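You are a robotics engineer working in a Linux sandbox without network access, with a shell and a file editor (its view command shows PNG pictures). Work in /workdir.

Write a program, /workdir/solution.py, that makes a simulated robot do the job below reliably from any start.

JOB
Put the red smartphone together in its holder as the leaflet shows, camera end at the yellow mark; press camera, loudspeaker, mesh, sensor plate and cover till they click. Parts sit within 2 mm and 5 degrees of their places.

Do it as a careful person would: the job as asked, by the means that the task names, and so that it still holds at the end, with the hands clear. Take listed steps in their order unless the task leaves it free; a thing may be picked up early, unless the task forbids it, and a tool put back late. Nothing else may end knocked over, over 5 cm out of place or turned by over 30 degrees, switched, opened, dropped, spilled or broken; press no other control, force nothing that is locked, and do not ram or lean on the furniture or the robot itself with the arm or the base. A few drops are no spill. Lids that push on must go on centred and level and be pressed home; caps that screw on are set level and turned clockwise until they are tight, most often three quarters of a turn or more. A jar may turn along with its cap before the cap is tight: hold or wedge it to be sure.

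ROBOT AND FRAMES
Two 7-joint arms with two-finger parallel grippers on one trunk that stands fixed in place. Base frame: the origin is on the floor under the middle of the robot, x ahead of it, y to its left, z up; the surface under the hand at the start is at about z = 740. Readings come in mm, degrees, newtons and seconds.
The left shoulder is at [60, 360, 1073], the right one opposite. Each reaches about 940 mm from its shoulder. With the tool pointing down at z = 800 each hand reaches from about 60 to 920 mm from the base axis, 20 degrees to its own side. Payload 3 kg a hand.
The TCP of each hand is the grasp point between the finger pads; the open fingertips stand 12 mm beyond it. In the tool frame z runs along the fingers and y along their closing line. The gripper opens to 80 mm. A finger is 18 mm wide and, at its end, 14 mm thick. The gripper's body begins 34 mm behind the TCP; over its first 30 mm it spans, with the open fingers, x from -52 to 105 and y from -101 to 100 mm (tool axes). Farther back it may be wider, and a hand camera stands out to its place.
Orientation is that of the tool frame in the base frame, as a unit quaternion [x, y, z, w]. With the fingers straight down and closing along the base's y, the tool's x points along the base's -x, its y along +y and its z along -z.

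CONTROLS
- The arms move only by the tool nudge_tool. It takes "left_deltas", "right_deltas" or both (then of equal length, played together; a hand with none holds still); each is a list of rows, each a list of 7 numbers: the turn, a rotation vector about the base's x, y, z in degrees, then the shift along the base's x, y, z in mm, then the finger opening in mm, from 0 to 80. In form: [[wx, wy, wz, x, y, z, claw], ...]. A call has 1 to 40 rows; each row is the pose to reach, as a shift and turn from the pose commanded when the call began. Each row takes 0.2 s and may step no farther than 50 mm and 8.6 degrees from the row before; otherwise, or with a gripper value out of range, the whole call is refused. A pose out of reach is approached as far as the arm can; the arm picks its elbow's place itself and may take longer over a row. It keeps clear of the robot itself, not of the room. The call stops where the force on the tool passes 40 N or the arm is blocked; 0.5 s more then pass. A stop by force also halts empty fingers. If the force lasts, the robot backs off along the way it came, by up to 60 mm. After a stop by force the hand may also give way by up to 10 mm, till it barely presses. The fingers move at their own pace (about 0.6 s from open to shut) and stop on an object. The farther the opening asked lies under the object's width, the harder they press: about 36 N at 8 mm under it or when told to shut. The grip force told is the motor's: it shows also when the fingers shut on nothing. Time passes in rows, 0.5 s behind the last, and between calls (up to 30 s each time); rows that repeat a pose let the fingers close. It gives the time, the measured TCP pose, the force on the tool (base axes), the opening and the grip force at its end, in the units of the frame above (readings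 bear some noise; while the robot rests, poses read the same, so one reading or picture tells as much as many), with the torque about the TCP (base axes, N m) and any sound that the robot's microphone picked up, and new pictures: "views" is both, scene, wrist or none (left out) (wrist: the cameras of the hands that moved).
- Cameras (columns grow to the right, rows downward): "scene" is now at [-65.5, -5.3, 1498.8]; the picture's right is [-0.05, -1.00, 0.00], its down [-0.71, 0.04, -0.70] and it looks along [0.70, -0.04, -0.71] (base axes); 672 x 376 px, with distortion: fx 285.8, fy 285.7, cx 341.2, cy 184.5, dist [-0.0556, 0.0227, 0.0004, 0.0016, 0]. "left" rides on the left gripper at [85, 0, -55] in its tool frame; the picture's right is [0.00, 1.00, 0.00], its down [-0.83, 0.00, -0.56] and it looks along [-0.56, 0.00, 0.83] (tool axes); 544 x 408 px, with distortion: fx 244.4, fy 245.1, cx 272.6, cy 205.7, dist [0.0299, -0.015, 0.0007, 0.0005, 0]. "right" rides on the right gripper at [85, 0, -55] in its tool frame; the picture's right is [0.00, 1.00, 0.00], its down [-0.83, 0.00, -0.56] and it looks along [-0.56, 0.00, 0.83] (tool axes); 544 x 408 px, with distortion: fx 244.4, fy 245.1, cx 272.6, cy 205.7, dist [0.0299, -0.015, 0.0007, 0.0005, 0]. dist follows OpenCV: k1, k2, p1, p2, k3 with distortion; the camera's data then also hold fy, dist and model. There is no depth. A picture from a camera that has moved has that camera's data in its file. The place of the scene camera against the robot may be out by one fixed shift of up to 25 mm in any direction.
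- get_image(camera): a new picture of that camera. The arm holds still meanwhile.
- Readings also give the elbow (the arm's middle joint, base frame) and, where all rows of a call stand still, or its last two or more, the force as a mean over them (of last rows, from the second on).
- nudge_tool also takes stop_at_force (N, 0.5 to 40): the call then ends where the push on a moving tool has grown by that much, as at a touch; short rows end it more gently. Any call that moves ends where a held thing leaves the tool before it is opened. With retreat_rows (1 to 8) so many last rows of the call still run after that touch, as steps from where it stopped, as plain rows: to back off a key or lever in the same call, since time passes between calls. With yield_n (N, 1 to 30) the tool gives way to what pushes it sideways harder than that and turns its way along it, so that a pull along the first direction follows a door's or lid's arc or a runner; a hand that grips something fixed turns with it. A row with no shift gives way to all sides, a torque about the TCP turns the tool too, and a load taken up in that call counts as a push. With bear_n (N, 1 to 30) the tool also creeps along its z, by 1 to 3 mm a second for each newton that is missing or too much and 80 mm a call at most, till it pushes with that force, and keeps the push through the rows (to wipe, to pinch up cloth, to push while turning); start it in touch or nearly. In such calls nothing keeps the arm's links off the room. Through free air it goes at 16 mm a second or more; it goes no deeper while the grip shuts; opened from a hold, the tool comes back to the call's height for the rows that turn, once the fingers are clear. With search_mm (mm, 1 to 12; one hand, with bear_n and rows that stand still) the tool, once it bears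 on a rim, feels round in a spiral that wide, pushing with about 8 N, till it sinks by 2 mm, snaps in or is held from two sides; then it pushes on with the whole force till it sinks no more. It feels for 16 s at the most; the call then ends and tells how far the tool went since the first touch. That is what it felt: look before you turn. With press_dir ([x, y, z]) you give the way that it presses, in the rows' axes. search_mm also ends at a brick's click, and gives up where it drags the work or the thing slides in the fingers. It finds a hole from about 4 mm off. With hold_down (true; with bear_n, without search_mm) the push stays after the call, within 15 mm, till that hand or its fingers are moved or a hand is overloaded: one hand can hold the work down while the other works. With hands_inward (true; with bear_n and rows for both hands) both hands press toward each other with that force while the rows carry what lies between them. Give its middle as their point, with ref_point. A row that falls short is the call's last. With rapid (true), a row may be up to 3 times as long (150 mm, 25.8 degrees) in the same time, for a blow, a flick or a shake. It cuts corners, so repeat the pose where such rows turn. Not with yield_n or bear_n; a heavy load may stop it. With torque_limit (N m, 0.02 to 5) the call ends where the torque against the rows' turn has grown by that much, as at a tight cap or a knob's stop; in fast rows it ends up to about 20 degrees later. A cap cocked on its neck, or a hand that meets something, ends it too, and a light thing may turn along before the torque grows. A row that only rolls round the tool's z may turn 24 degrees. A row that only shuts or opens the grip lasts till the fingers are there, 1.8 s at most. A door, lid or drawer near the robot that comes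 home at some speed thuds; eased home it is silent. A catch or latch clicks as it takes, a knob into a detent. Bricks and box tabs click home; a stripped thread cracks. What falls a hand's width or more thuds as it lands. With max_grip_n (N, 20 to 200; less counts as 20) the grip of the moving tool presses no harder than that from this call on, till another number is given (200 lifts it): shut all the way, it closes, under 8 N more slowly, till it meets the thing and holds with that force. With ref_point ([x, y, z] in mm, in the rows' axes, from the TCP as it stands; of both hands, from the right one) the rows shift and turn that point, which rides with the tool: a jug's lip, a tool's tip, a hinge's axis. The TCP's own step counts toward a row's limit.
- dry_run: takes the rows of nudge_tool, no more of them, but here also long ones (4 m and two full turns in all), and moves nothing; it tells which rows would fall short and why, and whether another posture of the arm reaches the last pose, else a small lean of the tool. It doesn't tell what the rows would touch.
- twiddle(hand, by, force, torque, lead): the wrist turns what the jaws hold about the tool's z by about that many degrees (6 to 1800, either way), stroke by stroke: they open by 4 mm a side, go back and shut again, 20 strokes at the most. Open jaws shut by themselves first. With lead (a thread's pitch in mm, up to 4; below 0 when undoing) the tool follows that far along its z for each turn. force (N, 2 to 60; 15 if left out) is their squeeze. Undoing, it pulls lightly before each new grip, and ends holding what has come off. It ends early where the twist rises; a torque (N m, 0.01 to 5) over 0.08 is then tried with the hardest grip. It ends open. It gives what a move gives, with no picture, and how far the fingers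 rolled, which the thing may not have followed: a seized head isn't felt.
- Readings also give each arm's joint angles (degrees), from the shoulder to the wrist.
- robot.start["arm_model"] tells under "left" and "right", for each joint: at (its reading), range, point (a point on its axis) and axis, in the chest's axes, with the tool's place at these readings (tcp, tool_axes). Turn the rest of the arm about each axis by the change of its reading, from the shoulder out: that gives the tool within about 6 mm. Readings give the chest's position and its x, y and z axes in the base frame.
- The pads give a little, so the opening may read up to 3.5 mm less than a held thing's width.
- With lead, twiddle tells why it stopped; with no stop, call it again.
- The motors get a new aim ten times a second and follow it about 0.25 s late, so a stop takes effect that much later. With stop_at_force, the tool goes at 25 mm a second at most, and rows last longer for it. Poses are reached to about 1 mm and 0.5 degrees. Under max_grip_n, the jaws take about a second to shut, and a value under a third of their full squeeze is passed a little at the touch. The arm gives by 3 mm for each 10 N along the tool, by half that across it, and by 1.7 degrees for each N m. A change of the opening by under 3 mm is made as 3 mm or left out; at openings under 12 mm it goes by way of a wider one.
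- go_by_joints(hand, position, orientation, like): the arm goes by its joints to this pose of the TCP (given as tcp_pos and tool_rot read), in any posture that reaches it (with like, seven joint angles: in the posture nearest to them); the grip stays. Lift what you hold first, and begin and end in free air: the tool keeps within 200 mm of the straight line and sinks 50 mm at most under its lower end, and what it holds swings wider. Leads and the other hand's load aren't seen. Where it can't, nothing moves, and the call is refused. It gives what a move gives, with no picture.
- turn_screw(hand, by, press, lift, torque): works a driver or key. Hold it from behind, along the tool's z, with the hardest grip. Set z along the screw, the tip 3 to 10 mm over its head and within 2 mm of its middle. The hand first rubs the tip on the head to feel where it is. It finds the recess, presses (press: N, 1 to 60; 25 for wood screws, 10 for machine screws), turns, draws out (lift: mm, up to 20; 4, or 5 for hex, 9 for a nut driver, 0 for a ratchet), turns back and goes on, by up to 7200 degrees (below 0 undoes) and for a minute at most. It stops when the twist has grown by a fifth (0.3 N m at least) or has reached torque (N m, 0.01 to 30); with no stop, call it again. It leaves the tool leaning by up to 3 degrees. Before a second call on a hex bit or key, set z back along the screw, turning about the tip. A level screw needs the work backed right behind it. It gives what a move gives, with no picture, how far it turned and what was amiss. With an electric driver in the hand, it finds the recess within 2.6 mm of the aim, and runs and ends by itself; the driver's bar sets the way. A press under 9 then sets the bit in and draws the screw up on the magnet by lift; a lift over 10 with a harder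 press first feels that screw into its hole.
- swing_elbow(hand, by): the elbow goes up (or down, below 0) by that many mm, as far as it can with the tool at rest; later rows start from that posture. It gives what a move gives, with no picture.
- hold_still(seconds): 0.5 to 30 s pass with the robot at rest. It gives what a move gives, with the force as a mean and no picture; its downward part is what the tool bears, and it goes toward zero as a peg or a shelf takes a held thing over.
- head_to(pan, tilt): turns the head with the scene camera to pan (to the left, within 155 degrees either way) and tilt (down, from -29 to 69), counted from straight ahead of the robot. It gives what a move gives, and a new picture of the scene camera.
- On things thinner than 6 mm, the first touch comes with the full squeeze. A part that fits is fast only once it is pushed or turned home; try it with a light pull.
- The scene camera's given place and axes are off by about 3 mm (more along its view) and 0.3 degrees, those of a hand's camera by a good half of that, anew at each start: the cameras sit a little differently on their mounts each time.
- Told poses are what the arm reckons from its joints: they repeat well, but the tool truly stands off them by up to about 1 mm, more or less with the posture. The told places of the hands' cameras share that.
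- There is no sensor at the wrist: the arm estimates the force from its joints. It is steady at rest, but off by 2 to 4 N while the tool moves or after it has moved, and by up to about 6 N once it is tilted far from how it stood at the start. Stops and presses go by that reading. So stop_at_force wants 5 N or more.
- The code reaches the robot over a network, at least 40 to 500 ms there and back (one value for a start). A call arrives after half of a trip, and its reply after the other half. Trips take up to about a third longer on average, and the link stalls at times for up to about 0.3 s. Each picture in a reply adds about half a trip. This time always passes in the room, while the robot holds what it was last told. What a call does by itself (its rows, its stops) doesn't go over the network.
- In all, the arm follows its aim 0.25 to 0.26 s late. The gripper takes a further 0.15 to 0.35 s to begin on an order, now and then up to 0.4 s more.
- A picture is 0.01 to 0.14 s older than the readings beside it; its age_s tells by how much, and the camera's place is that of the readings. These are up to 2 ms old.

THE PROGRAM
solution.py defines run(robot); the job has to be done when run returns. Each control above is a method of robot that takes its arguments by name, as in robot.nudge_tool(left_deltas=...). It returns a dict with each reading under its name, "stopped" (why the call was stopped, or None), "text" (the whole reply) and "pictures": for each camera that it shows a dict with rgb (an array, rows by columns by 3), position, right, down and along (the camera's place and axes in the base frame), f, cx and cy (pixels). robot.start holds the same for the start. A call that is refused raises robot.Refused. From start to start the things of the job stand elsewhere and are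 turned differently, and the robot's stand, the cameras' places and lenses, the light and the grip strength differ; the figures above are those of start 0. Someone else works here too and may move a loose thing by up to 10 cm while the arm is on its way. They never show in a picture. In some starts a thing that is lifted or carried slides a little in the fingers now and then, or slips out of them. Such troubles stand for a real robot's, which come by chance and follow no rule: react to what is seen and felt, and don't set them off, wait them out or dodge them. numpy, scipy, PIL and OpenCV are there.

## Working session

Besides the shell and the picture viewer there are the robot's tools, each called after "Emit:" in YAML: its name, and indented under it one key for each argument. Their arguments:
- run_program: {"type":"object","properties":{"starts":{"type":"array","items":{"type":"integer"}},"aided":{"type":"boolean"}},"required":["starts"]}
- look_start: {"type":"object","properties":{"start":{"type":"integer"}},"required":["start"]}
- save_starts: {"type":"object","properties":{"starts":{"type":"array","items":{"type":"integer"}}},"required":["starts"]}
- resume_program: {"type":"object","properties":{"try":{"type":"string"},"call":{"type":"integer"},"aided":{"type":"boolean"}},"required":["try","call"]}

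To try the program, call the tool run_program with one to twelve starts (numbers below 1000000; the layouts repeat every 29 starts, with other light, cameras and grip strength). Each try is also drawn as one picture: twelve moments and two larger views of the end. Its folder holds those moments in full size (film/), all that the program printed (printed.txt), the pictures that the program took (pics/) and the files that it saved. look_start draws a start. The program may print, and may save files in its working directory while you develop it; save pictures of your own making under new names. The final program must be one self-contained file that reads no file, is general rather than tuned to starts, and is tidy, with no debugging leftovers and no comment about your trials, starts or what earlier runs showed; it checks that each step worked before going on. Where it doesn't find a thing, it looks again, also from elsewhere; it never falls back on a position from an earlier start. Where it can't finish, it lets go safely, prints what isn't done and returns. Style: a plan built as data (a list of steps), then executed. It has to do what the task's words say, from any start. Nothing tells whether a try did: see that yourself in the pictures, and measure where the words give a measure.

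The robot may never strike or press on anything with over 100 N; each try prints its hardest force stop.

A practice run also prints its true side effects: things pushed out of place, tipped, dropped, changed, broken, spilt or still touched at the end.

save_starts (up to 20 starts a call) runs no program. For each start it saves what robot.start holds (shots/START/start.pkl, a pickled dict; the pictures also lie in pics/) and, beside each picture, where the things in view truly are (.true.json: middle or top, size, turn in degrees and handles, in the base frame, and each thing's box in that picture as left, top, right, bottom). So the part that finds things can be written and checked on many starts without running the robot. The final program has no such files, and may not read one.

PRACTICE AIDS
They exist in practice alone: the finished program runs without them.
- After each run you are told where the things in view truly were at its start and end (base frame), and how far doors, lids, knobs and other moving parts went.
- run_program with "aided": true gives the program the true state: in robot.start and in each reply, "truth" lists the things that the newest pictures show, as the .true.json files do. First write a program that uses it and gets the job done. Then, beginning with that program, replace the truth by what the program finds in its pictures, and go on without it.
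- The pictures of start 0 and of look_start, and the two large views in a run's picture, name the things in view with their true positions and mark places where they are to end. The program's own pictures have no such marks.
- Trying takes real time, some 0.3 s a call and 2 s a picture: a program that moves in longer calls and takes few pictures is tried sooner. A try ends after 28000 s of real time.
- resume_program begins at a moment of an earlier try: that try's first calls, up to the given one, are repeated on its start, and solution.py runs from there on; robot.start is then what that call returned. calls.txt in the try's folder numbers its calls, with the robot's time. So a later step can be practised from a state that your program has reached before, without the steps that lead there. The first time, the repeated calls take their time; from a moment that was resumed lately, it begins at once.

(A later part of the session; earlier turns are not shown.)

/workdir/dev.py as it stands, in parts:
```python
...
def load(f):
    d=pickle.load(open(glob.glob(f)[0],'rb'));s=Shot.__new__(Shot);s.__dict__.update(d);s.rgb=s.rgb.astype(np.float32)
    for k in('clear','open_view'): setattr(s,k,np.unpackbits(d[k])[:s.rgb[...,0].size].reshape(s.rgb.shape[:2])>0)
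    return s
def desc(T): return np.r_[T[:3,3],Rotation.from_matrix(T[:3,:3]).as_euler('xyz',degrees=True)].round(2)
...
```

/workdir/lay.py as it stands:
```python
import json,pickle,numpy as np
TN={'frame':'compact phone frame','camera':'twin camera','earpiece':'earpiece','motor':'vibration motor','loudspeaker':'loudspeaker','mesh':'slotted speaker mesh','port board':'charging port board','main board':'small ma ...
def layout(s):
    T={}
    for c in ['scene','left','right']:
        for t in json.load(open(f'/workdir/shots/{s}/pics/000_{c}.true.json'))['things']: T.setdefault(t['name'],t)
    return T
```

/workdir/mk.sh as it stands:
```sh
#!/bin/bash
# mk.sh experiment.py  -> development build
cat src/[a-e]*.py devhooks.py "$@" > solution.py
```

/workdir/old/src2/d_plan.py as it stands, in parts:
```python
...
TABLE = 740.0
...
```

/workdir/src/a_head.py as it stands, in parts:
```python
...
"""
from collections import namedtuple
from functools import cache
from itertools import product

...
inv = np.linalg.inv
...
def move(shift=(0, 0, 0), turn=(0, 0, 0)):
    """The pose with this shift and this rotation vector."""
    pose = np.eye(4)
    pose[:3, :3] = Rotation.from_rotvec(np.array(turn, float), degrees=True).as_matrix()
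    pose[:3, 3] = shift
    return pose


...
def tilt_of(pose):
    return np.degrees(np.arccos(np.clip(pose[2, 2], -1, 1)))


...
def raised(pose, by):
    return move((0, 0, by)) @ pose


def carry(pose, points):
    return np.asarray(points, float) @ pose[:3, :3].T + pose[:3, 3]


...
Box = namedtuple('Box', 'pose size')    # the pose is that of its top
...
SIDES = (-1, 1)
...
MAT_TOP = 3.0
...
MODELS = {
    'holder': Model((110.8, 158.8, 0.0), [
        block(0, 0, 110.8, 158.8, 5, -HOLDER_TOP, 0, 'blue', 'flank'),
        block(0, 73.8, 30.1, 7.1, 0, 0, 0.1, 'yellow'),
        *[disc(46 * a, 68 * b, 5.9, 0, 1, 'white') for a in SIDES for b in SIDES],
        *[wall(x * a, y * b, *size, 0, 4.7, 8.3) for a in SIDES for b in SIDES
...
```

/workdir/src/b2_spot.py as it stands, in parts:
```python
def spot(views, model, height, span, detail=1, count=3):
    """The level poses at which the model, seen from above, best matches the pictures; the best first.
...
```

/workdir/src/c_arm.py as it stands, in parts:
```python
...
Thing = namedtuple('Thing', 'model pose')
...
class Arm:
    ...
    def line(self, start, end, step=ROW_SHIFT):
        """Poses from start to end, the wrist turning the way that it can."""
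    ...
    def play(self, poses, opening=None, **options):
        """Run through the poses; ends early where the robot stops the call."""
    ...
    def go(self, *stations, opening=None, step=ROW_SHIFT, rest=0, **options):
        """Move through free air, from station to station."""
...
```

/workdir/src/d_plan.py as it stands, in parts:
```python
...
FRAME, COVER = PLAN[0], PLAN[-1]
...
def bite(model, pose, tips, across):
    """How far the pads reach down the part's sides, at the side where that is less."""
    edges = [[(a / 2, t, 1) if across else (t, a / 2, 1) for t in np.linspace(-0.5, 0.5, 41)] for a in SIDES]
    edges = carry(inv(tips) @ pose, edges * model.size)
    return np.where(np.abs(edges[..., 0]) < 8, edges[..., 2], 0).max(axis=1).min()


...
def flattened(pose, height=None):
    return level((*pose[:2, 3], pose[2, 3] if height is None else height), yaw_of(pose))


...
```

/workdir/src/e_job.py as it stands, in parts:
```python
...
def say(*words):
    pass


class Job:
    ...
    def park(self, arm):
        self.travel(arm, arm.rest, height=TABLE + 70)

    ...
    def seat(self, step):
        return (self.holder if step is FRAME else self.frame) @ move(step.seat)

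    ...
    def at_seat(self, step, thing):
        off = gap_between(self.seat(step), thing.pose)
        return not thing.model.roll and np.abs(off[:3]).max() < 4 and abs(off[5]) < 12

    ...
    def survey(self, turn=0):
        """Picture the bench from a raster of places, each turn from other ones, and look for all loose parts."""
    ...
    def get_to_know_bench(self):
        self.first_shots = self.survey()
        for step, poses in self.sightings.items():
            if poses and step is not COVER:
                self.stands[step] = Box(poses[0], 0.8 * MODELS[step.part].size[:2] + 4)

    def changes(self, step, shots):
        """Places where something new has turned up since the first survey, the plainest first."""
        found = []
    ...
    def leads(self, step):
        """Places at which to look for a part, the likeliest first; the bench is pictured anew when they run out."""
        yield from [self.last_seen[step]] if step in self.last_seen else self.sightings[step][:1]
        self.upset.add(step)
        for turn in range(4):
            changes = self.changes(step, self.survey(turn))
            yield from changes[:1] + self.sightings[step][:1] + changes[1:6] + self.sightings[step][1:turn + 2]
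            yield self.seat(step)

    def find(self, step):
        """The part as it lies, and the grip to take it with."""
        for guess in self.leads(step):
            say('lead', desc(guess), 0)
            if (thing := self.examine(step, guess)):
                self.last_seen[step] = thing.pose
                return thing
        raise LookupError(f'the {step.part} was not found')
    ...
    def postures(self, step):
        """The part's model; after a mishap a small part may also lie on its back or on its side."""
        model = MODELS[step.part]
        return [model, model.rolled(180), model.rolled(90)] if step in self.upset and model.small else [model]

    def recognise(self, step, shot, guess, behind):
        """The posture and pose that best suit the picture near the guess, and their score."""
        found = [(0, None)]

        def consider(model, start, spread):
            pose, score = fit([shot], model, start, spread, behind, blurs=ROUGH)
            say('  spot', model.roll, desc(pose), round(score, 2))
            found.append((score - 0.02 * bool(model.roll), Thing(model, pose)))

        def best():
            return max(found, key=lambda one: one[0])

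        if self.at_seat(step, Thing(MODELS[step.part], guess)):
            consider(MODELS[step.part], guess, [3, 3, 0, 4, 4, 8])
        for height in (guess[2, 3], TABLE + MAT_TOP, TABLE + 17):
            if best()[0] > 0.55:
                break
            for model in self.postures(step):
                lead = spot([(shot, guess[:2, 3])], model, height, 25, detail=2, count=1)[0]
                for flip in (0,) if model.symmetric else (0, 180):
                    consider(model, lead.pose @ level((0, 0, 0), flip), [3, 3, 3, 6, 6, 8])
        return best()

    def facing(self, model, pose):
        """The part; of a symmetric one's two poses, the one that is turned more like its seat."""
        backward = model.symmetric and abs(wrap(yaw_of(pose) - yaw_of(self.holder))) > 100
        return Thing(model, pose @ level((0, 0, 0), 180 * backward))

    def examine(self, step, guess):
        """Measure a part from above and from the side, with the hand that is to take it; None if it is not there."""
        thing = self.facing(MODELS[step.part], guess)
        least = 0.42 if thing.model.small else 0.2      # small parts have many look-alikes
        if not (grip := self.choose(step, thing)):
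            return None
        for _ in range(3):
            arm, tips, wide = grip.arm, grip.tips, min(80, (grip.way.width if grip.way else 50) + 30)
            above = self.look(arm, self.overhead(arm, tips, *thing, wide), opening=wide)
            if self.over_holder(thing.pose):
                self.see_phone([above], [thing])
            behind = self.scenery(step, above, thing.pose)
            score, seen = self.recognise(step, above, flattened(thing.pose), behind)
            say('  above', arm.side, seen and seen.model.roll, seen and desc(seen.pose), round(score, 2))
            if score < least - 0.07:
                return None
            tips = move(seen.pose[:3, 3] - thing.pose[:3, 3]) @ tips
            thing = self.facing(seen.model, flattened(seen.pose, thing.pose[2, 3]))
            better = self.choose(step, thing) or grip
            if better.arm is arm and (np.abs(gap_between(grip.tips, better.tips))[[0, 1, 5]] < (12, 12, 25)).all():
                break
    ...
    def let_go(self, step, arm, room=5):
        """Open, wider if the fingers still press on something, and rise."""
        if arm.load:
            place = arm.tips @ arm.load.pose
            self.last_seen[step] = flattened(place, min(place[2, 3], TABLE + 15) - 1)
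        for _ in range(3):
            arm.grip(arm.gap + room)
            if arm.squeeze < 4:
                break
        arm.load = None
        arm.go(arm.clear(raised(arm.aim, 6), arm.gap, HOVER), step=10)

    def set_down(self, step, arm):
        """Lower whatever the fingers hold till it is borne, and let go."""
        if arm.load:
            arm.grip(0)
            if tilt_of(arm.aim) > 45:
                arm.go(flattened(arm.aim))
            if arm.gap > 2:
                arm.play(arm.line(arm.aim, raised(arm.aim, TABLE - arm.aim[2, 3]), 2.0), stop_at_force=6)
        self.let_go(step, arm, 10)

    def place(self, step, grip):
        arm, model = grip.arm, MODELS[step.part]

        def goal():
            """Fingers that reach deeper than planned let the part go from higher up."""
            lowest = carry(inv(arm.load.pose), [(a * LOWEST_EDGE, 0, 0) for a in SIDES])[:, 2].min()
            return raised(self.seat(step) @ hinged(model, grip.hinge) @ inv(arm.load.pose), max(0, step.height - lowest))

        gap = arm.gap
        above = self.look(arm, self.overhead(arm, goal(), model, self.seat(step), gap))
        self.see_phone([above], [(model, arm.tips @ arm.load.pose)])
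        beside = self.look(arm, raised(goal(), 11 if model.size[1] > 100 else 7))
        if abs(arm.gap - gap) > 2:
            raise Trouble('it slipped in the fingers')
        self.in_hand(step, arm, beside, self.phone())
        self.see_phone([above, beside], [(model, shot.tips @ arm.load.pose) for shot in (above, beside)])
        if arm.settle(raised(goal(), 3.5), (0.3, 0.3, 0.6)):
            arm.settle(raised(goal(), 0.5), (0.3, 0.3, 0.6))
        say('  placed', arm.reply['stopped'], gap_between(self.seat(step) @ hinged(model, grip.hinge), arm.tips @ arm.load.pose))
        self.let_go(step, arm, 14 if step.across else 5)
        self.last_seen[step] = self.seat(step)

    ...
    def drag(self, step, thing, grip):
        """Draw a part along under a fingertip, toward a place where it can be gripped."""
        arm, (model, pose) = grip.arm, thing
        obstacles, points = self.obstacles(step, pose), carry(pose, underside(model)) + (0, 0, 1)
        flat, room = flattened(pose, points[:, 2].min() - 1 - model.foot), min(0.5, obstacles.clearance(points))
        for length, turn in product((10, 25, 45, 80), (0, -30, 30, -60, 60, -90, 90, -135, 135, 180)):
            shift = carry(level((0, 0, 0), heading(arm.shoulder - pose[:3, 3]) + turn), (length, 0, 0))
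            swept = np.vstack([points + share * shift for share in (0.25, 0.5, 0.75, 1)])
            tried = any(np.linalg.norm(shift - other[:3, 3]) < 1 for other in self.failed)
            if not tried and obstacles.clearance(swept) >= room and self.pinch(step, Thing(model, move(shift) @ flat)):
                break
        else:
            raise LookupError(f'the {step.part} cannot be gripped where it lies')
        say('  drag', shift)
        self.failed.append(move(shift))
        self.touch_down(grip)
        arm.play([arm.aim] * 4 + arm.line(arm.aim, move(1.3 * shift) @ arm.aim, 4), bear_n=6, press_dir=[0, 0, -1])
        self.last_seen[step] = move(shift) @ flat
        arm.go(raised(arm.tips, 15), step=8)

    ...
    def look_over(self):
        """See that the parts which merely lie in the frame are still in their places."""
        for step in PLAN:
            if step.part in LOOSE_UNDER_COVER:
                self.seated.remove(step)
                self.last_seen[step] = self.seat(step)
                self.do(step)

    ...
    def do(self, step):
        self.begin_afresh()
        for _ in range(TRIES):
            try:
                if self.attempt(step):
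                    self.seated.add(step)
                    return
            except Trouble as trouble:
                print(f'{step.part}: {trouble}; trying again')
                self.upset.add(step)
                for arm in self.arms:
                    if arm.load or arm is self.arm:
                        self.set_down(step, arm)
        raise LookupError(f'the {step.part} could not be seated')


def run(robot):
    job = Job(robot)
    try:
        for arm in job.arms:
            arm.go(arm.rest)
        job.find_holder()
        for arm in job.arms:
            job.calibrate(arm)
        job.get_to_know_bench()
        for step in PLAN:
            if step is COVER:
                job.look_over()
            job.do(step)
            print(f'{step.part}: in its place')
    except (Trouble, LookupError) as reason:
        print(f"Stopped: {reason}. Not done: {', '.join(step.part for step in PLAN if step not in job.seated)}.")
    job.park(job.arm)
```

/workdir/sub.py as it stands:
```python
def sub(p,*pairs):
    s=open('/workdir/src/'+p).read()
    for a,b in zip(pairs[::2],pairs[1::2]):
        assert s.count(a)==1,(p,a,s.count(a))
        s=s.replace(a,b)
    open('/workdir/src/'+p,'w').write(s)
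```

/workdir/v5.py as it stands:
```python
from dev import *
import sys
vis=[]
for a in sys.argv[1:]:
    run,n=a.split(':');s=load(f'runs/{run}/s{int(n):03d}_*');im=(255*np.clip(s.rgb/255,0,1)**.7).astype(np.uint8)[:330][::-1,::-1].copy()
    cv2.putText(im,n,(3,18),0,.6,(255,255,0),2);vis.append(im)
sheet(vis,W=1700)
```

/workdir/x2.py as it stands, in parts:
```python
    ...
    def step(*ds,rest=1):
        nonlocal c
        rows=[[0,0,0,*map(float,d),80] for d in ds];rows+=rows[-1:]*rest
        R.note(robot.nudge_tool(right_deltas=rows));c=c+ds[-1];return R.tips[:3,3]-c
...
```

```bash
cd /workdir && sed -n '/upsetting earpiece/,/#194/p' runs/026_start17/trace.txt | cut -c1-200 | tail -40; grep -n "^#19[0-3] " runs/026_start17/log.txt | cut -c1-260; python3 v5.py 026_start17:56 026_start17:57 026_start17:58 026_start17:61 026_start17:60 026_start17:65
```

```text
#170 ----- upsetting earpiece
#170 lead [ 641.49 -252.26  750.      0.      0.     90.  ] 0
#171    [s054] ([642.0, -252.0, 752.0], -88.0, 0, [750.0, 755.0])
#171   spot 0 [ 641.97 -252.06  748.24    1.21    0.74   91.6 ] 0.94
#171   above right 0 [ 641.97 -252.06  748.24    1.21    0.74   91.6 ] 0.94
#172    [s055] ([642.0, -252.0, 752.0], -88.0, 0, [750.0, 755.0])
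#172   both 0 [ 642.04 -252.69  750.21    0.95    1.8    91.57] 0.89 lift [0.18 0.11]
#175   at grip right [-0.   10.28  0.3   0.    0.   90.  ] 0 25 0 True [-0.05  0.27 -0.19 -0.12 -0.11 -0.16]
#176   gap 10.4
#181   handed 10.4 10.8
#185   aside [626.52 -30.51 740.41   0.     0.   -89.87]
#190 ===== earpiece real 257
#190 lead [625.97 -30.14 740.94   0.     0.   -89.89] 0
#192    [s056] ([625.0, -29.0, 742.0], 88.0, 180, [740.0, 745.0])
#192   spot 0 [597.2    0.41 735.99  12.15   8.62  -4.34] -23.39
#192   spot 180 [625.56 -29.6  739.01  -2.02  -1.3   87.32] 0.93
#192   spot 90 [625.29 -29.87 729.94  -6.62  18.17  72.39] -0.25
#192   above right 180 [625.56 -29.6  739.01  -2.02  -1.3   87.32] 0.91
#193    [s057] ([625.0, -29.0, 742.0], 88.0, 180, [740.0, 745.0])
#193   spot 0 [599.8   -2.09 739.54   7.65  -4.32  -1.45] -20.12
#193   spot 180 [599.52  -2.8  740.47   0.34  -0.15   1.6 ] -9.46
#193   spot 90 [620.87 -27.51 739.58  10.07  -5.29  -3.4 ] -0.17
#193   spot 0 [599.71  -2.17 741.51   6.05  -4.22  -0.11] -20.12
#193   spot 180 [599.54  -2.98 742.72   0.04   0.18   1.28] -9.29
#193   spot 90 [600.65  -4.14 742.93   1.54   1.06   0.32] -14.83
#193   spot 0 [599.63  -2.04 754.52   4.79  -3.98  -0.63] -19.83
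#193   spot 180 [597.72  -3.34 757.83   1.09  -1.88   4.54] -12.13
#193   spot 90 [620.29 -31.04 755.37  -1.42  -3.27  82.66] -0.62
#193   above right None None 0
#194    [s058] ([625.0, -29.0, 742.0], 88.0, 180, [740.0, 745.0])
190:#190 nudge_tool left t=473.6 real=257/0.6 (4, array([ 0.  , -0.  , -0.  ,  0.  ,  0.  , 26.84, 20.4 ])) {} at [615.8, -30.2, 778.9] F [0.5, 1.1, -0.1] w 20.5 0.0 left joints allow a turn about the tool's z of: [270.0, -110.0]
191:#191 nudge_tool left t=477.4 real=258/1.2 (15, array([  -0.  ,    0.11,   -0.13, -115.83,  469.47,  213.01,   20.4 ])) {} at [499.6, 438.9, 992.1] F [1.6, -0.7, -0.2] w 20.5 0.1 left joints allow a turn about the tool's z of: [240.0, -130.0]
192:#192 nudge_tool right t=482.1 real=260/1.8 (20, array([   0.  ,    0.  ,   90.11,  125.95,  468.34, -209.05,   42.8 ])) {'views': 'wrist'} at [626.2, 29.1, 782.4] F [0.7, 0.7, -1.1] w 42.5 0.1 right joints allow a turn about the tool's z of: [200.0, -140.0
193:#193 nudge_tool right t=486.7 real=262/2.0 (17, array([ -0.  ,  -0.  , -92.82,  58.16, -61.49,   0.15,  41.4 ])) {'views': 'wrist'} at [684.1, -32.4, 782.7] F [2.0, 1.0, -1.3] w 42.5 0.1 right joints allow a turn about the tool's z of: [120.0, -220.0]
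```

View /workdir/m.png

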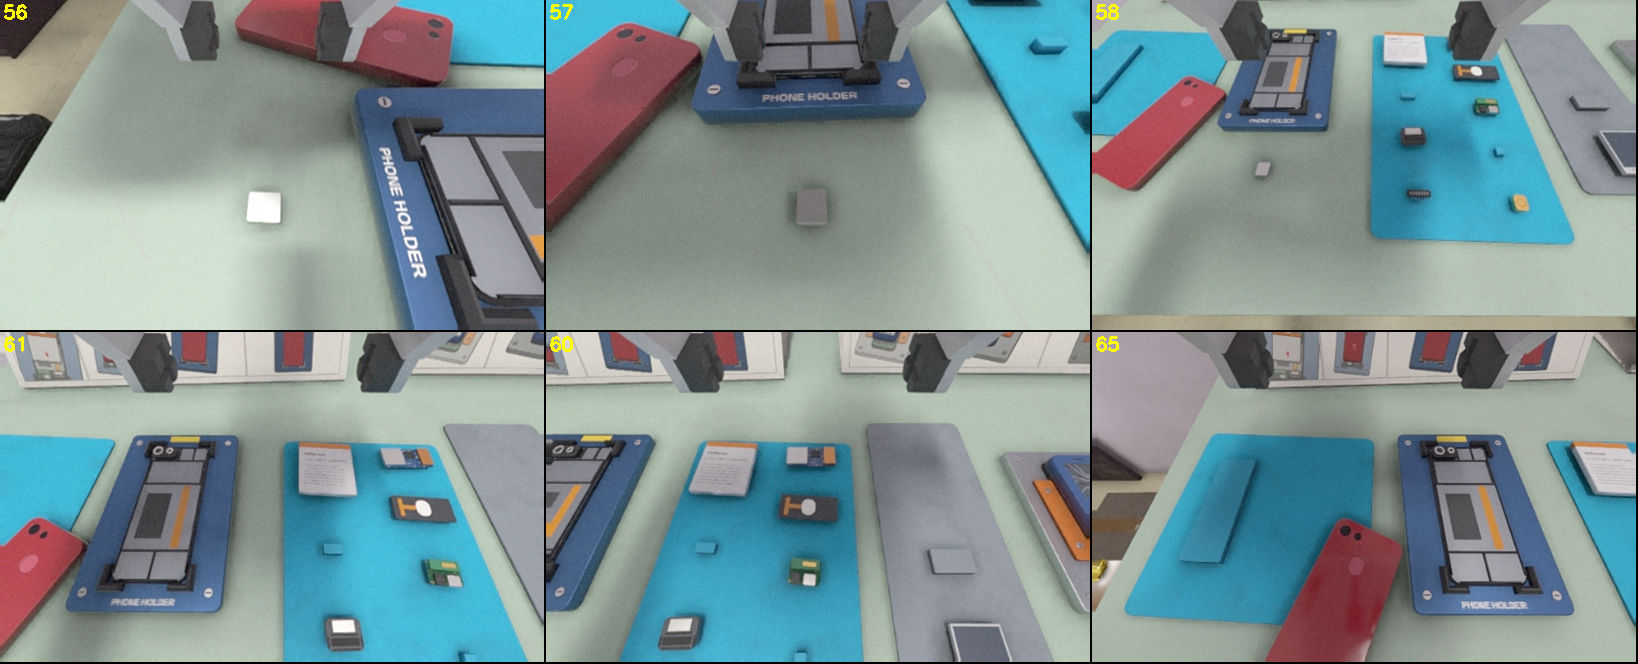

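```bash
cd /workdir && sed -n '/upsetting camera/,/upsetting earpiece/p' runs/026_start17/trace.txt | grep -v "spot\|phone\|sighted\|turned\|change" | sed 's/  */ /g; s/\.0\([],]\)/\1/g; s/\. / /g; s/\.\]/]/g' | cut -c1-140 | grep -v "^#[0-9]* \[s" | head -70; grep -n "left the tool" runs/026_start17/log.txt | cut -c1-230
```

```text
#35 ----- upsetting camera
#35 lead [ 711.95 -172.43 750 0 0 -100 ] 0
#37 above right 0 [ 712.18 -173.2 751.15 0.15 -0.5 -95.64] 0.82
#38 both 0 [ 712.2 -172.96 750.61 -0.06 -0.02 -95.58] 0.81 lift [0 0.01]
#40 at grip right [ 0 11.38 -1.9 0 0 90 ] 0 27 0 True [-0.23 0.01 -0.19 0.16 0.01 0.25]
#41 gap 12.2
#46 handed 11.9 12.2
#50 aside [626.06 -30.23 740.39 0 0 -90.24]
#55 ===== camera real 89
#55 lead [625.93 -29.84 741.13 0 0 -89.84] 0
#57 above right None None 0
#66 lead [558.39 45.32 745 0 0 -90.24] 0
#68 above right 180 [ 559.79 42.11 741.62 -5.17 0.23 -174.07] 0.77
#69 above right 180 [ 559.68 42.2 741.72 -6.43 -1.03 -174.25] 0.72
#70 both 180 [ 559.53 42.85 740.28 -10.59 -1.08 -174.15] 0.77 lift [0.12 2.19]
#72 at grip right [ 0 -11.38 -1.9 0 0 -90 ] 0 27 0 False [-0.15 0.42 -1.7 0.12 0.04 -0.04]
!! camera: the fingers did not get down beside it; trying again
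#74 lead [ 559.53 42.85 740.28 -10.59 0 -174.25] 0
#75 above right 90 [ 555.63 41.69 741.13 -0.32 -31.17 -173.78] 0.78
#76 both 90 [ 555.67 41.68 740.33 -0.08 -34.22 -174.04] 0.74 lift [1.24 0.01]
#87 at grip right [ 2.18 -0 3.5 0 0 180 ] 0 38 0 True [ 0.4 0.05 -0.93 0.18 0.21 -0.25]
#88 gap 23.0
#90 aside [620.56 -30.21 740.39 0 0 -90.24]
#95 lead [621.02 -33.35 739.57 0 0 -90.26] 0
#96 above right 180 [620.88 -29.79 742.27 0.61 -8.82 89.71] 0.67
#97 above right 180 [621.64 -29.91 740.67 4.16 -0.26 -90.31] 0.85
#98 both 180 [621.53 -29.91 741.11 7.86 -0.47 -90.31] 0.76 lift [0.05 1.63]
#109 at grip right [-0 11.38 -1.9 0 0 90 ] 0 27 0 True [ 0.05 0.04 -0.85 -0.01 0.28 0.07]
#110 gap 12.2
#116 handed 12.2 11.9
#120 aside [626.06 -30.23 740.39 0 0 -90.24]
#125 lead [626.57 -30.17 742.14 0 0 -90.65] 0
#127 above right 0 [626.85 -28.8 739.15 -0.04 -0.19 89.19] 0.87
#128 above right 0 [627.13 -29.69 741.4 -0.52 -0.72 89.32] 0.81
#129 both 0 [627.13 -29.85 741.14 -0.09 0.83 89.47] 0.83 lift [0.17 0.01]
#131 at grip right [ 6.7 0 3.81 0 20 0 ] 0 27 0 True [ 0.35 0.1 0.15 0.15 -0.12 0.16]
#132 gap 11.9
#132 true-held [ 1.23 0.14 -1.19] tilt 0 exp 0.2
#132 held [-0 -0.01 -0.46 -0 0.64 0 ] 0.8
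!! camera: the right arm stopped in row 3 (right hand): the held thing left the tool; trying again
#136 lead [627.25 -29.35 745.28 0 0 89.37] 0
#137 above right 0 [628.33 -32.32 741.36 -1.95 -0.37 88.26] 0.87
#138 both 0 [628.19 -32.43 741 -1.24 0.6 88.16] 0.87 lift [0.13 0.14]
#140 at grip right [ 6.7 0 4.23 0 25 0 ] 0 27 0 True [-0.06 -0.12 -0.02 0.19 -0 0.21]
#141 gap 11.5
#141 true-held [ 0.84 -0.04 -1.11] tilt 0 exp 0.3
#141 held [ 0 -0.04 -1.02 0 -0.19 0 ] 0.85
!! camera: the right arm stopped in row 3 (right hand): the held thing left the tool; trying again
#145 lead [628.21 -32.38 744.44 0 0 87.99] 0
#146 above right 0 [629.08 -34.77 741.32 -1.36 -0.33 89.76] 0.86
#147 both 0 [628.99 -34.83 740.53 -0.59 -0.05 89.76] 0.87 lift [0.01 0.07]
#149 at grip right [ 6.7 0 3.81 -0 20 0 ] 0 27 0 True [-0.04 -0.23 0.09 0 -0.12 -0.24]
#150 gap 11.5
#150 true-held [ 0.58 -0.23 0.43] tilt 2 exp 0.2
#150 held [-0 -0.18 -0.25 0 0.76 0 ] 0.79
#154 true-held [-0.67 -0.16 -0.7 ] tilt 2 exp 0.2
#154 held [ 0 -0.09 -0.01 -0 -0.03 -0 ] 0.75
#159 placed None [ 0.06 -0.16 1.05 0.16 -0.02 0.16]
#161 lead [800.54 -16.3 755.79 0 0 -90.18] 0
#163 above right 0 [801.01 -15.71 755.77 0.65 0.66 -89.34] 0.87
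#164 both 0 [800.87 -16.04 756.47 0.84 0.16 -89.43] 0.86 lift [0.03 0.09]
#164 SITS? [-0.27 0.52 1.06 0.83 0.17 0.53] proud 1.19
#167 pressed 22 : snap [ 0.65 0.92 -0.56 0.12 -0.06 0.2 ]
!! camera: in its place
#170 ----- upsetting earpiece
133:#133 nudge_tool right t=341.9 real=193/0.4 (3, array([ 0., -0.,  0.,  0.,  0.,  6.,  0.])) {} at [627.1, -18.9, 761.8] F [0.3, 0.3, -1.6] w 5.8 0.0 right joints allow a turn about the tool's z of: [200.0, -150.0] | stopped in 
142:#142 nudge_tool right t=359.2 real=201/0.4 (3, array([-0., -0., -0.,  0.,  0.,  6.,  0.])) {} at [628.5, -20.5, 761.6] F [-0.2, 2.3, -0.3] w 0.0 0.1 right joints allow a turn about the tool's z of: [190.0, -160.0] | stopped in
477:#477 nudge_tool right t=1588.1 real=1033/0.7 (15, array([  -0.  ,    0.  ,   90.08,   22.59,    2.59, -150.47,    0.  ])) {} at [606.2, 0.9, 880.6] F [0.9, 1.0, -0.3] w 0.0 12.7 right joints allow a turn about the tool's z of:
713:#713 nudge_tool left t=2752.3 real=1948/0.4 (3, array([-0.,  0.,  0.,  0.,  0.,  6.,  0.])) {} at [629.8, 17.7, 759.6] F [1.6, -0.1, -0.7] w 0.0 0.0 left joints allow a turn about the tool's z of: [130.0, -210.0] | stopped in 
964:#964 nudge_tool right t=3641.7 real=2487/1.1 (30, array([ 71.54,  65.64, -65.64, -94.97, 230.68, 131.17,   0.  ])) {} at [654.6, -166.3, 838.0] F [1.5, 2.1, 0.2] w 0.0 9.8 right joints allow a turn about the tool's z of: [190.
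```

```bash
cd /workdir && sed -n '/upsetting mesh/,$p' runs/026_start17/trace.txt | grep -v "spot\|phone\|sighted\|turned\|change" | sed 's/  */ /g; s/\.0\([],]\)/\1/g; s/\. / /g; s/\.\]/]/g' | cut -c1-140 | head -70; head -40 runs/026_start17/trace.txt | grep sighted
```

```text
#665 ----- upsetting mesh
#665 lead [ 599.08 -170.11 750 0 0 90 ] 0
#666 [s376] ([600, -169, 751], -91, 0, [750, 753])
#666 above left 0 [ 597.17 -164.89 756.62 3.86 -6.75 91.15] 0.62
#667 [s377] ([600, -169, 751], -91, 0, [750, 753])
#667 both 0 [ 599.21 -169.16 751.17 1.01 -1.68 88.63] 0.78 lift [0.29 0.05]
#669 at grip left [ 0 -11 0.3 0 0 -90 ] 0 20 0 True [-0.39 0.03 0.27 -0.08 0.24 0.1 ]
#670 gap 5.0
#675 handed 5.0 5.0
#679 aside [629.46 13.45 740.82 0 0 -90.27]
#684 ===== mesh real 1924
#684 lead [629.3 13.44 741.74 0 0 -90.49] 0
#685 [s378] ([629, 15, 741], 90, 180, [740, 743])
#685 above right 180 [628.92 14.65 740.67 -3.13 0.96 -0.42] 0.91
#686 [s379] ([629, 15, 741], 90, 180, [740, 743])
#686 both 180 [629.11 14.97 739.63 -1.77 0.13 -0.62] 0.84 lift [0.01 0.31]
#692 at grip right [ 0 11 0.3 0 0 90 ] 0 20 0 True [-0.03 -0.23 -0.37 -0 0 -0.13]
#693 gap 5.0
#698 handed 5.0 5.0
#702 aside [629.46 13.7 740.92 0 0 -89.98]
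#707 lead [630.04 13.71 741.65 0 0 -89.84] 0
#708 [s380] ([631, 15, 742], -90, 0, [740, 743])
#708 above left 0 [630.64 15.66 743.34 0.82 -6.17 89.77] 0.89
#709 [s381] ([631, 15, 742], -90, 0, [740, 743])
#709 both 0 [630.06 14.49 740.26 11.35 -1.12 89.5 ] 0.74 lift [0.2 0.57]
#711 at grip left [-3 0 1.2 0 0 0 ] 0 20 0 True [-0.03 -0.43 -0.04 -0.08 -0.24 -0.23]
#712 gap 5.0
#712 [s382] ([631, 15, 742], -90, 1, [740, 743])
#712 true-held [-0.52 0.49 0.24] tilt 1 exp 0.1
#712 held [ 0.04 0.07 0.24 -0 2.16 0 ] 0.26
!! mesh: the left arm stopped in row 3 (left hand): the held thing left the tool; trying again
#716 lead [630.08 14.75 745.59 0 0 -90.16] 0
#717 [s383] ([631, 16, 741], -88, 0, [740, 743])
#717 above left 0 [630.23 16.03 743.11 0.61 -5.42 91.3 ] 0.85
#718 [s384] ([631, 16, 741], -88, 0, [740, 743])
#718 both 0 [630.36 14.79 739.66 -1.39 -1.09 91.22] 0.91 lift [0.19 0.07]
#723 at grip right [ -3 0 1.2 0 0 180 ] 0 20 0 True [-0.01 0.14 -0.15 -0.32 0 0.08]
#724 gap 5.0
#724 [s385] ([630, 16, 742], -89, 1, [740, 743])
#724 true-held [1.22 0.47 0.84] tilt 1 exp 0.3
#724 held [-0.02 0.03 1.37 0 -2.84 0 ] 0.38
#726 [s386] ([693, 6, 787], -90, 3, [785, 789])
#727 [s387] ([693, -43, 769], -90, 3, [767, 771])
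#727 true-held [ 1.6 0.29 -1.07] tilt 3 exp 0.3
#727 held [-0.01 0 0 -0 -0.27 -0 ] 0.56
#731 placed None [ 0.02 -0.02 2.12 -0.17 -0.04 0.17]
#733 lead [693.91 -44.41 759.37 0 0 -90.32] 0
#734 [s388] ([693, -43, 757], -82, 0, [755, 758])
#734 above right 0 [693.42 -44.96 759.54 0.4 -8.57 -81.83] 0.73
#735 [s389] ([693, -43, 757], -82, 0, [755, 758])
#735 both 0 [693.61 -43.23 755.39 4.87 -0.6 -81.65] 0.84 lift [0.1 0.25]
#741 at grip left [-3 0.13 5.51 0 35 0 ] -20 27 None True [ 0.1 -0.07 0.04 -0.1 0.02 -0.15]
#742 gap 4.7
#743 aside [629.53 14.35 740.58 0 0 179.83]
#748 lead [629.65 14.28 740.03 0 0 179.6 ] 0
#751 [s390] ([630, 15, 742], 180, 0, [740, 743])
#751 above right 0 [630.13 15.13 740.46 -0.42 2.75 -0.54] 0.87
#753 [s391] ([630, 15, 742], 180, 0, [740, 743])
#753 above left 0 [629.07 14.77 741.17 2.11 3.16 -0.81] 0.92
#754 [s392] ([630, 15, 742], 180, 0, [740, 743])
#754 both 0 [629.65 14.56 739.63 -0.4 1.01 -0.68] 0.91 lift [0.18 0.02]
#756 at grip left [-3 0 1.2 0 0 -0 ] 0 20 0 True [-0.35 -0.56 0.22 0.23 0 -0.22]
#757 gap 5.0
#757 [s393] ([630, 16, 742], 180, 0, [740, 743])
#757 true-held [0.34 0.87 0.88] tilt 0 exp 0.2
#757 held [0 0.12 0.18 0 1.37 0 ] 0.25
#759 [s394] ([694, -100, 785], 90, 2, [783, 787])
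#760 [s395] ([695, -43, 769], 90, 2, [767, 770])
#760 true-held [-1.38 1 0.36] tilt 2 exp 0.2
#760 held [ 0.04 -0.05 -0.1 0 0.01 -0 ] 0.37
#19   sighted motor [ 592. -251.   90.] 0.93
#19   sighted loudspeaker [ 656. -171.  -90.] 0.89
#19   sighted sensor plate [ 746. -256.  -90.] 0.86
#19   sighted port board [ 694. -254.  -90.] 0.85
#19   sighted earpiece [ 642. -253.   90.] 0.84
#19   sighted main board [ 800. -257.  -90.] 0.72
#19   sighted battery [ 785. -175.  -90.] 0.66
#19   sighted mesh [ 600. -169.   90.] 0.63
#19   sighted camera [ 712. -172. -100.] 0.61
#19   sighted cover [ 669.   78. -120.] 0.57
#19   sighted frame [749. 187. -90.] 0.56
#19   sighted motor [ 797. -275.   90.] 0.5
#19   sighted mesh [ 687. -370.   90.] 0.44
#19   sighted main board [736. 259.  90.] 0.44
#19   sighted earpiece [ 686. -375.    0.] 0.41
#19   sighted loudspeaker [ 789. -245.  -80.] 0.4
#19   sighted battery [608.  56. -30.] 0.39
#19   sighted cover [673. 284.  90.] 0.23
```

```bash
cd /workdir && cp -r src old/src4 && cat sub.py && cat > p1.py <<'EOF'
from sub import sub
sub('a_head.py','from collections import namedtuple\n','from collections import namedtuple\nfrom contextlib import suppress\n')
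sub('d_plan.py','''    """How far the pads reach down the part's sides, at the side where that is less."""
    edges = [[(a / 2, t, 1) if across else (t, a / 2, 1) for t in np.linspace(-0.5, 0.5, 41)] for a in SIDES]
    edges = carry(inv(tips) @ pose, edges * model.size)
''','''    """How far the pads reach down the part's sides, clear of its round corners, at the side where that is less."""
    width, length, height = model.size[[0, 1, 2] if across else [1, 0, 2]]
    spots = np.linspace(-1, 1, 41) * (length / 2 - 2.5)
    edges = [[(a * width / 2, t, height) if across else (t, a * width / 2, height) for t in spots] for a in SIDES]
    edges = carry(inv(tips) @ pose, edges)
''')
sub('e_job.py','''        """Places at which to look for a part, the likeliest first; the bench is pictured anew when they run out."""
        yield from [self.last_seen[step]] if step in self.last_seen else self.sightings[step][:1]
        self.upset.add(step)
        for turn in range(4):
            changes = self.changes(step, self.survey(turn))
            yield from changes[:1] + self.sightings[step][:1] + changes[1:6] + self.sightings[step][1:turn + 2]
            yield self.seat(step)

    def find(self, step):
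        """The part as it lies, and the grip to take it with."""
        for guess in self.leads(step):
            say('lead', desc(guess), 0)
            if (thing := self.examine(step, guess)):
                self.last_seen[step] = thing.pose
''','''        """How a part may lie, the likeliest first; the bench is pictured anew when the guesses run out."""
        if step in self.last_seen:
            yield self.last_seen[step]
        self.upset.add(step)
        for turn in range(4):
            changes, sightings = self.changes(step, self.survey(turn)), self.sightings[step]
            for pose in changes[:1] + sightings[:1] + changes[1:6] + sightings[1:turn + 2] + [self.seat(step)]:
                yield Thing(MODELS[step.part], pose)

    def find(self, step):
        """The part as it lies."""
        for guess in self.leads(step):
            say('lead', desc(guess.pose), 0)
            if (thing := self.examine(step, self.facing(*guess))):
                self.last_seen[step] = thing
''',
'''        for step, poses in self.sightings.items():
            if poses and step is not COVER:
                self.stands[step] = Box(poses[0], 0.8 * MODELS[step.part].size[:2] + 4)
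''','''        for step, poses in self.sightings.items():
            if poses:
                self.last_seen[step] = Thing(MODELS[step.part], poses[0])
            if poses and step is not COVER:
                self.stands[step] = Box(poses[0], 0.8 * MODELS[step.part].size[:2] + 4)
''',
'''        if self.at_seat(step, Thing(MODELS[step.part], guess)):
            consider(MODELS[step.part], guess, [3, 3, 0, 4, 4, 8])
        for height in (guess[2, 3], TABLE + MAT_TOP, TABLE + 17):
            if best()[0] > 0.55:
                break
            for model in self.postures(step):
                lead = spot([(shot, guess[:2, 3])], model, height, 25, detail=2, count=1)[0]
''','''        consider(*guess, [3, 3, 0, 4, 4, 8])
        for n, height in enumerate((guess.pose[2, 3], TABLE + MAT_TOP, TABLE + 17)):
            if best()[0] > 0.55 and (n > 0 or self.at_seat(step, guess)):
                break
            for model in self.postures(step):
                lead = spot([(shot, guess.pose[:2, 3])], model, height, 25, detail=2, count=1)[0]
''',
'''    def examine(self, step, guess):''','''    def examine(self, step, thing):''',
'''        thing = self.facing(MODELS[step.part], guess)
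        least''','''        least''',
'''self.recognise(step, above, flattened(thing.pose), behind)''','''self.recognise(step, above, Thing(thing.model, flattened(thing.pose)), behind)''',
'''            self.last_seen[step] = flattened(place, min(place[2, 3], TABLE + 15) - 1)''',
'''            self.last_seen[step] = Thing(arm.load.model, flattened(place, min(place[2, 3], TABLE + 15) - 1))''',
'''            if tilt_of(arm.aim) > 45:
                arm.go(flattened(arm.aim))
            if arm.gap > 2:
                arm.play(arm.line(arm.aim, raised(arm.aim, TABLE - arm.aim[2, 3]), 2.0), stop_at_force=6)
''','''            with suppress(Trouble):
                if tilt_of(arm.aim) > 45:
                    arm.go(flattened(arm.aim))
                if arm.gap > 2:
                    arm.play(arm.line(arm.aim, raised(arm.aim, TABLE - arm.aim[2, 3]), 2.0), stop_at_force=6)
''',
'''        self.let_go(step, arm, 14 if step.across else 5)
        self.last_seen[step] = self.seat(step)''','''        self.let_go(step, arm, 14 if step.across else 5)
        self.last_seen[step] = Thing(model, self.seat(step))''',
'''        self.last_seen[step] = move(shift) @ flat''','''        self.last_seen[step] = Thing(model, move(shift) @ flat)''',
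'''                self.seated.remove(step)
                self.last_seen[step] = self.seat(step)''','''                self.seated.remove(step)
                self.last_seen[step] = Thing(MODELS[step.part], self.seat(step))''',
'''                    if arm.load or arm is self.arm:
                        self.set_down(step, arm)
''','''                    if arm.load or arm is self.arm:
                        with suppress(Trouble):
                            self.set_down(step, arm)
''',
'''    job.park(job.arm)''','''    with suppress(Trouble):
        job.park(job.arm)''')
EOF
python3 p1.py && grep -n "last_seen" src/e_job.py; cat t7.py | head -50
```

```text
def sub(p,*pairs):
    s=open('/workdir/src/'+p).read()
    for a,b in zip(pairs[::2],pairs[1::2]):
        assert s.count(a)==1,(p,a,s.count(a))
        s=s.replace(a,b)
    open('/workdir/src/'+p,'w').write(s)
22:        self.last_seen = {}
174:                self.last_seen[step] = Thing(MODELS[step.part], poses[0])
196:        if step in self.last_seen:
197:            yield self.last_seen[step]
209:                self.last_seen[step] = thing
417:            self.last_seen[step] = Thing(arm.load.model, flattened(place, min(place[2, 3], TABLE + 15) - 1))
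456:        self.last_seen[step] = Thing(model, self.seat(step))
521:        self.last_seen[step] = Thing(model, move(shift) @ flat)
543:                self.last_seen[step] = Thing(MODELS[step.part], self.seat(step))
from dev import *
from lay import *
import time
H=pickle.load(open('holders.pkl','rb'))
class R: pass
def setup(s):
    r=R();r.start=pickle.load(open(f'shots/{s}/start.pkl','rb'));J=Job(r);T=layout(s)
    y=min((-30,20,70),key=lambda v:abs(v-H[s][0][1]))
    J.holder=J.frame=level((747.5,y,752),-90) if s!=28 else level((692,13,752),-45)
    J.sightings={st:[] for st in PLAN}
    for st in PLAN:
        if TN[st.part] not in T: continue
        c=T[TN[st.part]];P=level((*c['centre'][:2],740 if st.part=='cover' else 750),c['yaw']);J.sightings[st]=[P]
        if st.part!='cover': J.stands[st]=Box(P,.8*MODELS[st.part].size[:2]);J.firm_stands.add(st)
    return J
def tell(st,P,g):
    if not g: return st.part[:5]+' NONE'
    if g.way is None: return st.part[:5]+f' DRAG {tilt_of(g.tips):.0f}'
    h=g.way.hold;lean=-np.degrees(np.arcsin(h[2,0]));off=h[1,3] if g.way.across else 0;tip=tilt_of(g.tips@inv(h));sw=g.way.swing
    return f"{st.part[:3]} {g.arm.side[0]}{yaw_of(h):.0f}"+(f" l{lean:.0f}" if abs(lean)>1 else '')+(f" o{off:.0f}" if abs(off)>.5 else '')+(f' SW{sw:.0f}' if sw else '')+(f" t{tip:.0f}" if tip>.5 else '')+(f" h{g.hinge}" if g.hinge!=0 else '')+(' tight' if g.opening<g.way.width+8 else '')
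if __name__=='__main__':
  for s in range(29):
    J=setup(s);out=[];t=time.time()
    for st in PLAN:
        if not J.sightings[st]: continue
        P=J.sightings[st][0];g=J.choose(st,Thing(MODELS[st.part],P));J.seated.add(st)
        if g: J.arm=g.arm
        out.append(tell(st,P,g))
    print(s,'; '.join(out),round(time.time()-t,1))
```

```bash
cd /workdir && timeout 550 python3 t7.py | cut -c1-210
```

```text
0 fra l90; cam r180 h8; ear r180 h6; mot r180 h7; lou r180; mes r180; por r180; mai r90; sen r90; bat r90; cov r90 0.5
1 fra l90; cam r180 h8; ear r180 h6; mot r180 h7; lou r180; mes r180; por r180; mai r90 l-5; sen r90; bat r90 l-5; cov r-90 o19 tight 0.1
2 fra l90; cam r180 h8; ear r180 h6; mot r180 h7; lou r180; mes r180; por r180; mai r90; sen r90; bat r90; cover DRAG 25 0.3
3 fra l90; cam l-0; ear l0 h2; mot l-0 h7; lou l0; mes l0; por r180; mai r-90 l20; sen l90 l-15; bat r90 l-5; cov l-90 0.1
4 fra l90; cam r180 h8; ear r180 h6; mot r180 h7; lou r180; mes r180; por r180; mai r90; sen r90; bat r90; cov r-90 l5 o38 0.2
5 fra l90; cam l-0 l-15 t2; ear l0 l-10 h4; mot r180 h9; lou r180; mes r180; por r180; mai r90 l-10; sen r90 l-10; bat r90; cov r-90 0.1
6 fra l90; cam r180 h8; ear r180 h6; mot r180 h7; lou r180; mes r180; por r180; mai r90 l-5; sen r90; bat r90 l-5; cov r-90 0.1
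7 fra l90; cam r180 h8; ear r180 h6; mot r180 h7; lou r180; mes r180; por r180; mai r90; sen r90; bat r90; cov r-90 0.1
8 fra l90; cam r180 l-10 h10; ear r180 l-5 h10; mot r180 l-5 h7; lou r180; mes r180; por r180; mai r90 l-10; sen r90 l-10; bat r90; cov r90 0.1
9 fra l90; cam r180 h8; ear r180 h6; mot r180 h7; lou r180; mes r180; por r180; mai r90; sen r90; bat r90; cov r90 0.1
10 fra l90; cam r180 h8; ear r180 h6; mot r180 h7; lou r180; mes r180; por r180; mai r90; sen r90; bat r90; cov l90 l-10 tight 0.1
11 fra l90; cam r180 h8; ear r180 h6; mot r180 h7; lou r180; mes r180; por r180; mai r90; sen r90; bat r90; cov l-90 l-15 o38 hNone 0.2
12 fra l90; cam r180 h8; ear r180 h6; mot r180 h7; lou r180; mes r180; por r180; mai r90; sen r90; bat r90; cov l-90 l35 o-19 SW-20 0.2
13 fra l90; cam l0; ear l0 h2; mot l0 h7; lou l0; mes l-0; por r180; mai r-90 l20; sen r-90 l20; bat r90 l-5; cov l90 o38 tight 0.2
14 fra l90; cam r180 h8; ear r180 h6; mot r180 h7; lou r180; mes r180; por r180; mai r90 l-5; sen r90; bat r90 l-5; cov l90 0.1
15 fra l90; cam l0 t6; ear l0 h2; mot l-0 h7; lou l0; mes l-0; por r180; mai r-90 l20; sen r-90 l20; bat r90 l-15; cov l-90 0.1
16 fra l90; cam r180 h8; ear r180 h6; mot r180 h7; lou r180; mes r180; por r180; mai r90; sen r90; bat r90; cov r-90 0.1
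17 fra l90; cam r180 h8; ear r180 h6; mot r180 h7; lou r180; mes r180; por r180; mai r90; sen r90; bat r90; cov r90 0.1
18 fra l90; cam l0; ear l-0 h2; mot l0 h7; lou l-0; mes l0; por r180; mai r-90 l20; sen r-90 l20; bat r90 l-5; cov l-90 0.1
19 fra l90; cam r180 h8; ear r180 h6; mot r180 h7; lou r180; mes r180; por r180; mai r90 l-5; sen r90; bat r90; cov r90 o19 0.1
20 fra l90; cam l-0 l-5 t8; ear l0 l-10; mot l0 h7; lou l0; mes l-0; por r180; mai r-90 l20; sen r-90 l20; bat r-90 l20; cov l-90 l-10 o-19 0.2
21 fra l90; cam l0 l-10 h2; ear l0 l-5 h6; mot r180 h9; lou r180; mes r180; por r180; mai r90 l-10; sen r90 l-10; bat r90; cov r90 0.1
22 fra l90; cam r180 h8; ear r180 h6; mot r180 h7; lou r180; mes r180; por r180; mai r90 l-5; sen r90; bat r90 l-5; cov l-90 l30 o38 0.3
23 fra l90; cam r180 h8; ear r180 h6; mot r180 h7; lou r180; mes r180; por r180; mai r90 l-5; sen r90; bat r90 l-5; cov r-90 0.1
24 fra l90; cam r180 h8; ear r180 h6; mot r180 h7; lou r180; mes r180; por r180; mai r90 l-5; sen r90; bat r90 l-5; cov r-90 0.1
25 fra l90; cam r180 h8; ear r180 h6; mot r180 h7; lou r180; mes r180; por r180; mai r90; sen r90; bat r90; cov r-90 o-19 0.1
26 fra l90; cam l-0; ear l0 h2; mot l0 h7; lou l0; mes l0; por r180; mai r-90 l20; sen r-90 l20; bat r90 l-5; cov l-90 0.1
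27 fra l90; cam r180 h8; ear r180 h6; mot r180 h7; lou r180; mes r180; por r180; mai r90; sen r90; bat r90; cov r90 0.1
28 fra l90; cam r-0; ear r0; mot r0 h7; lou r0; mes r-0; por r0; mai r-90 l30 SW-10; sen r90 l-10; bat r90 l-10; cov r-90 0.1
```

```bash
cd /workdir && ./mk.sh xd.py && python3 -c "import ast;ast.parse(open('solution.py').read())"
```

```text
(no output)
```

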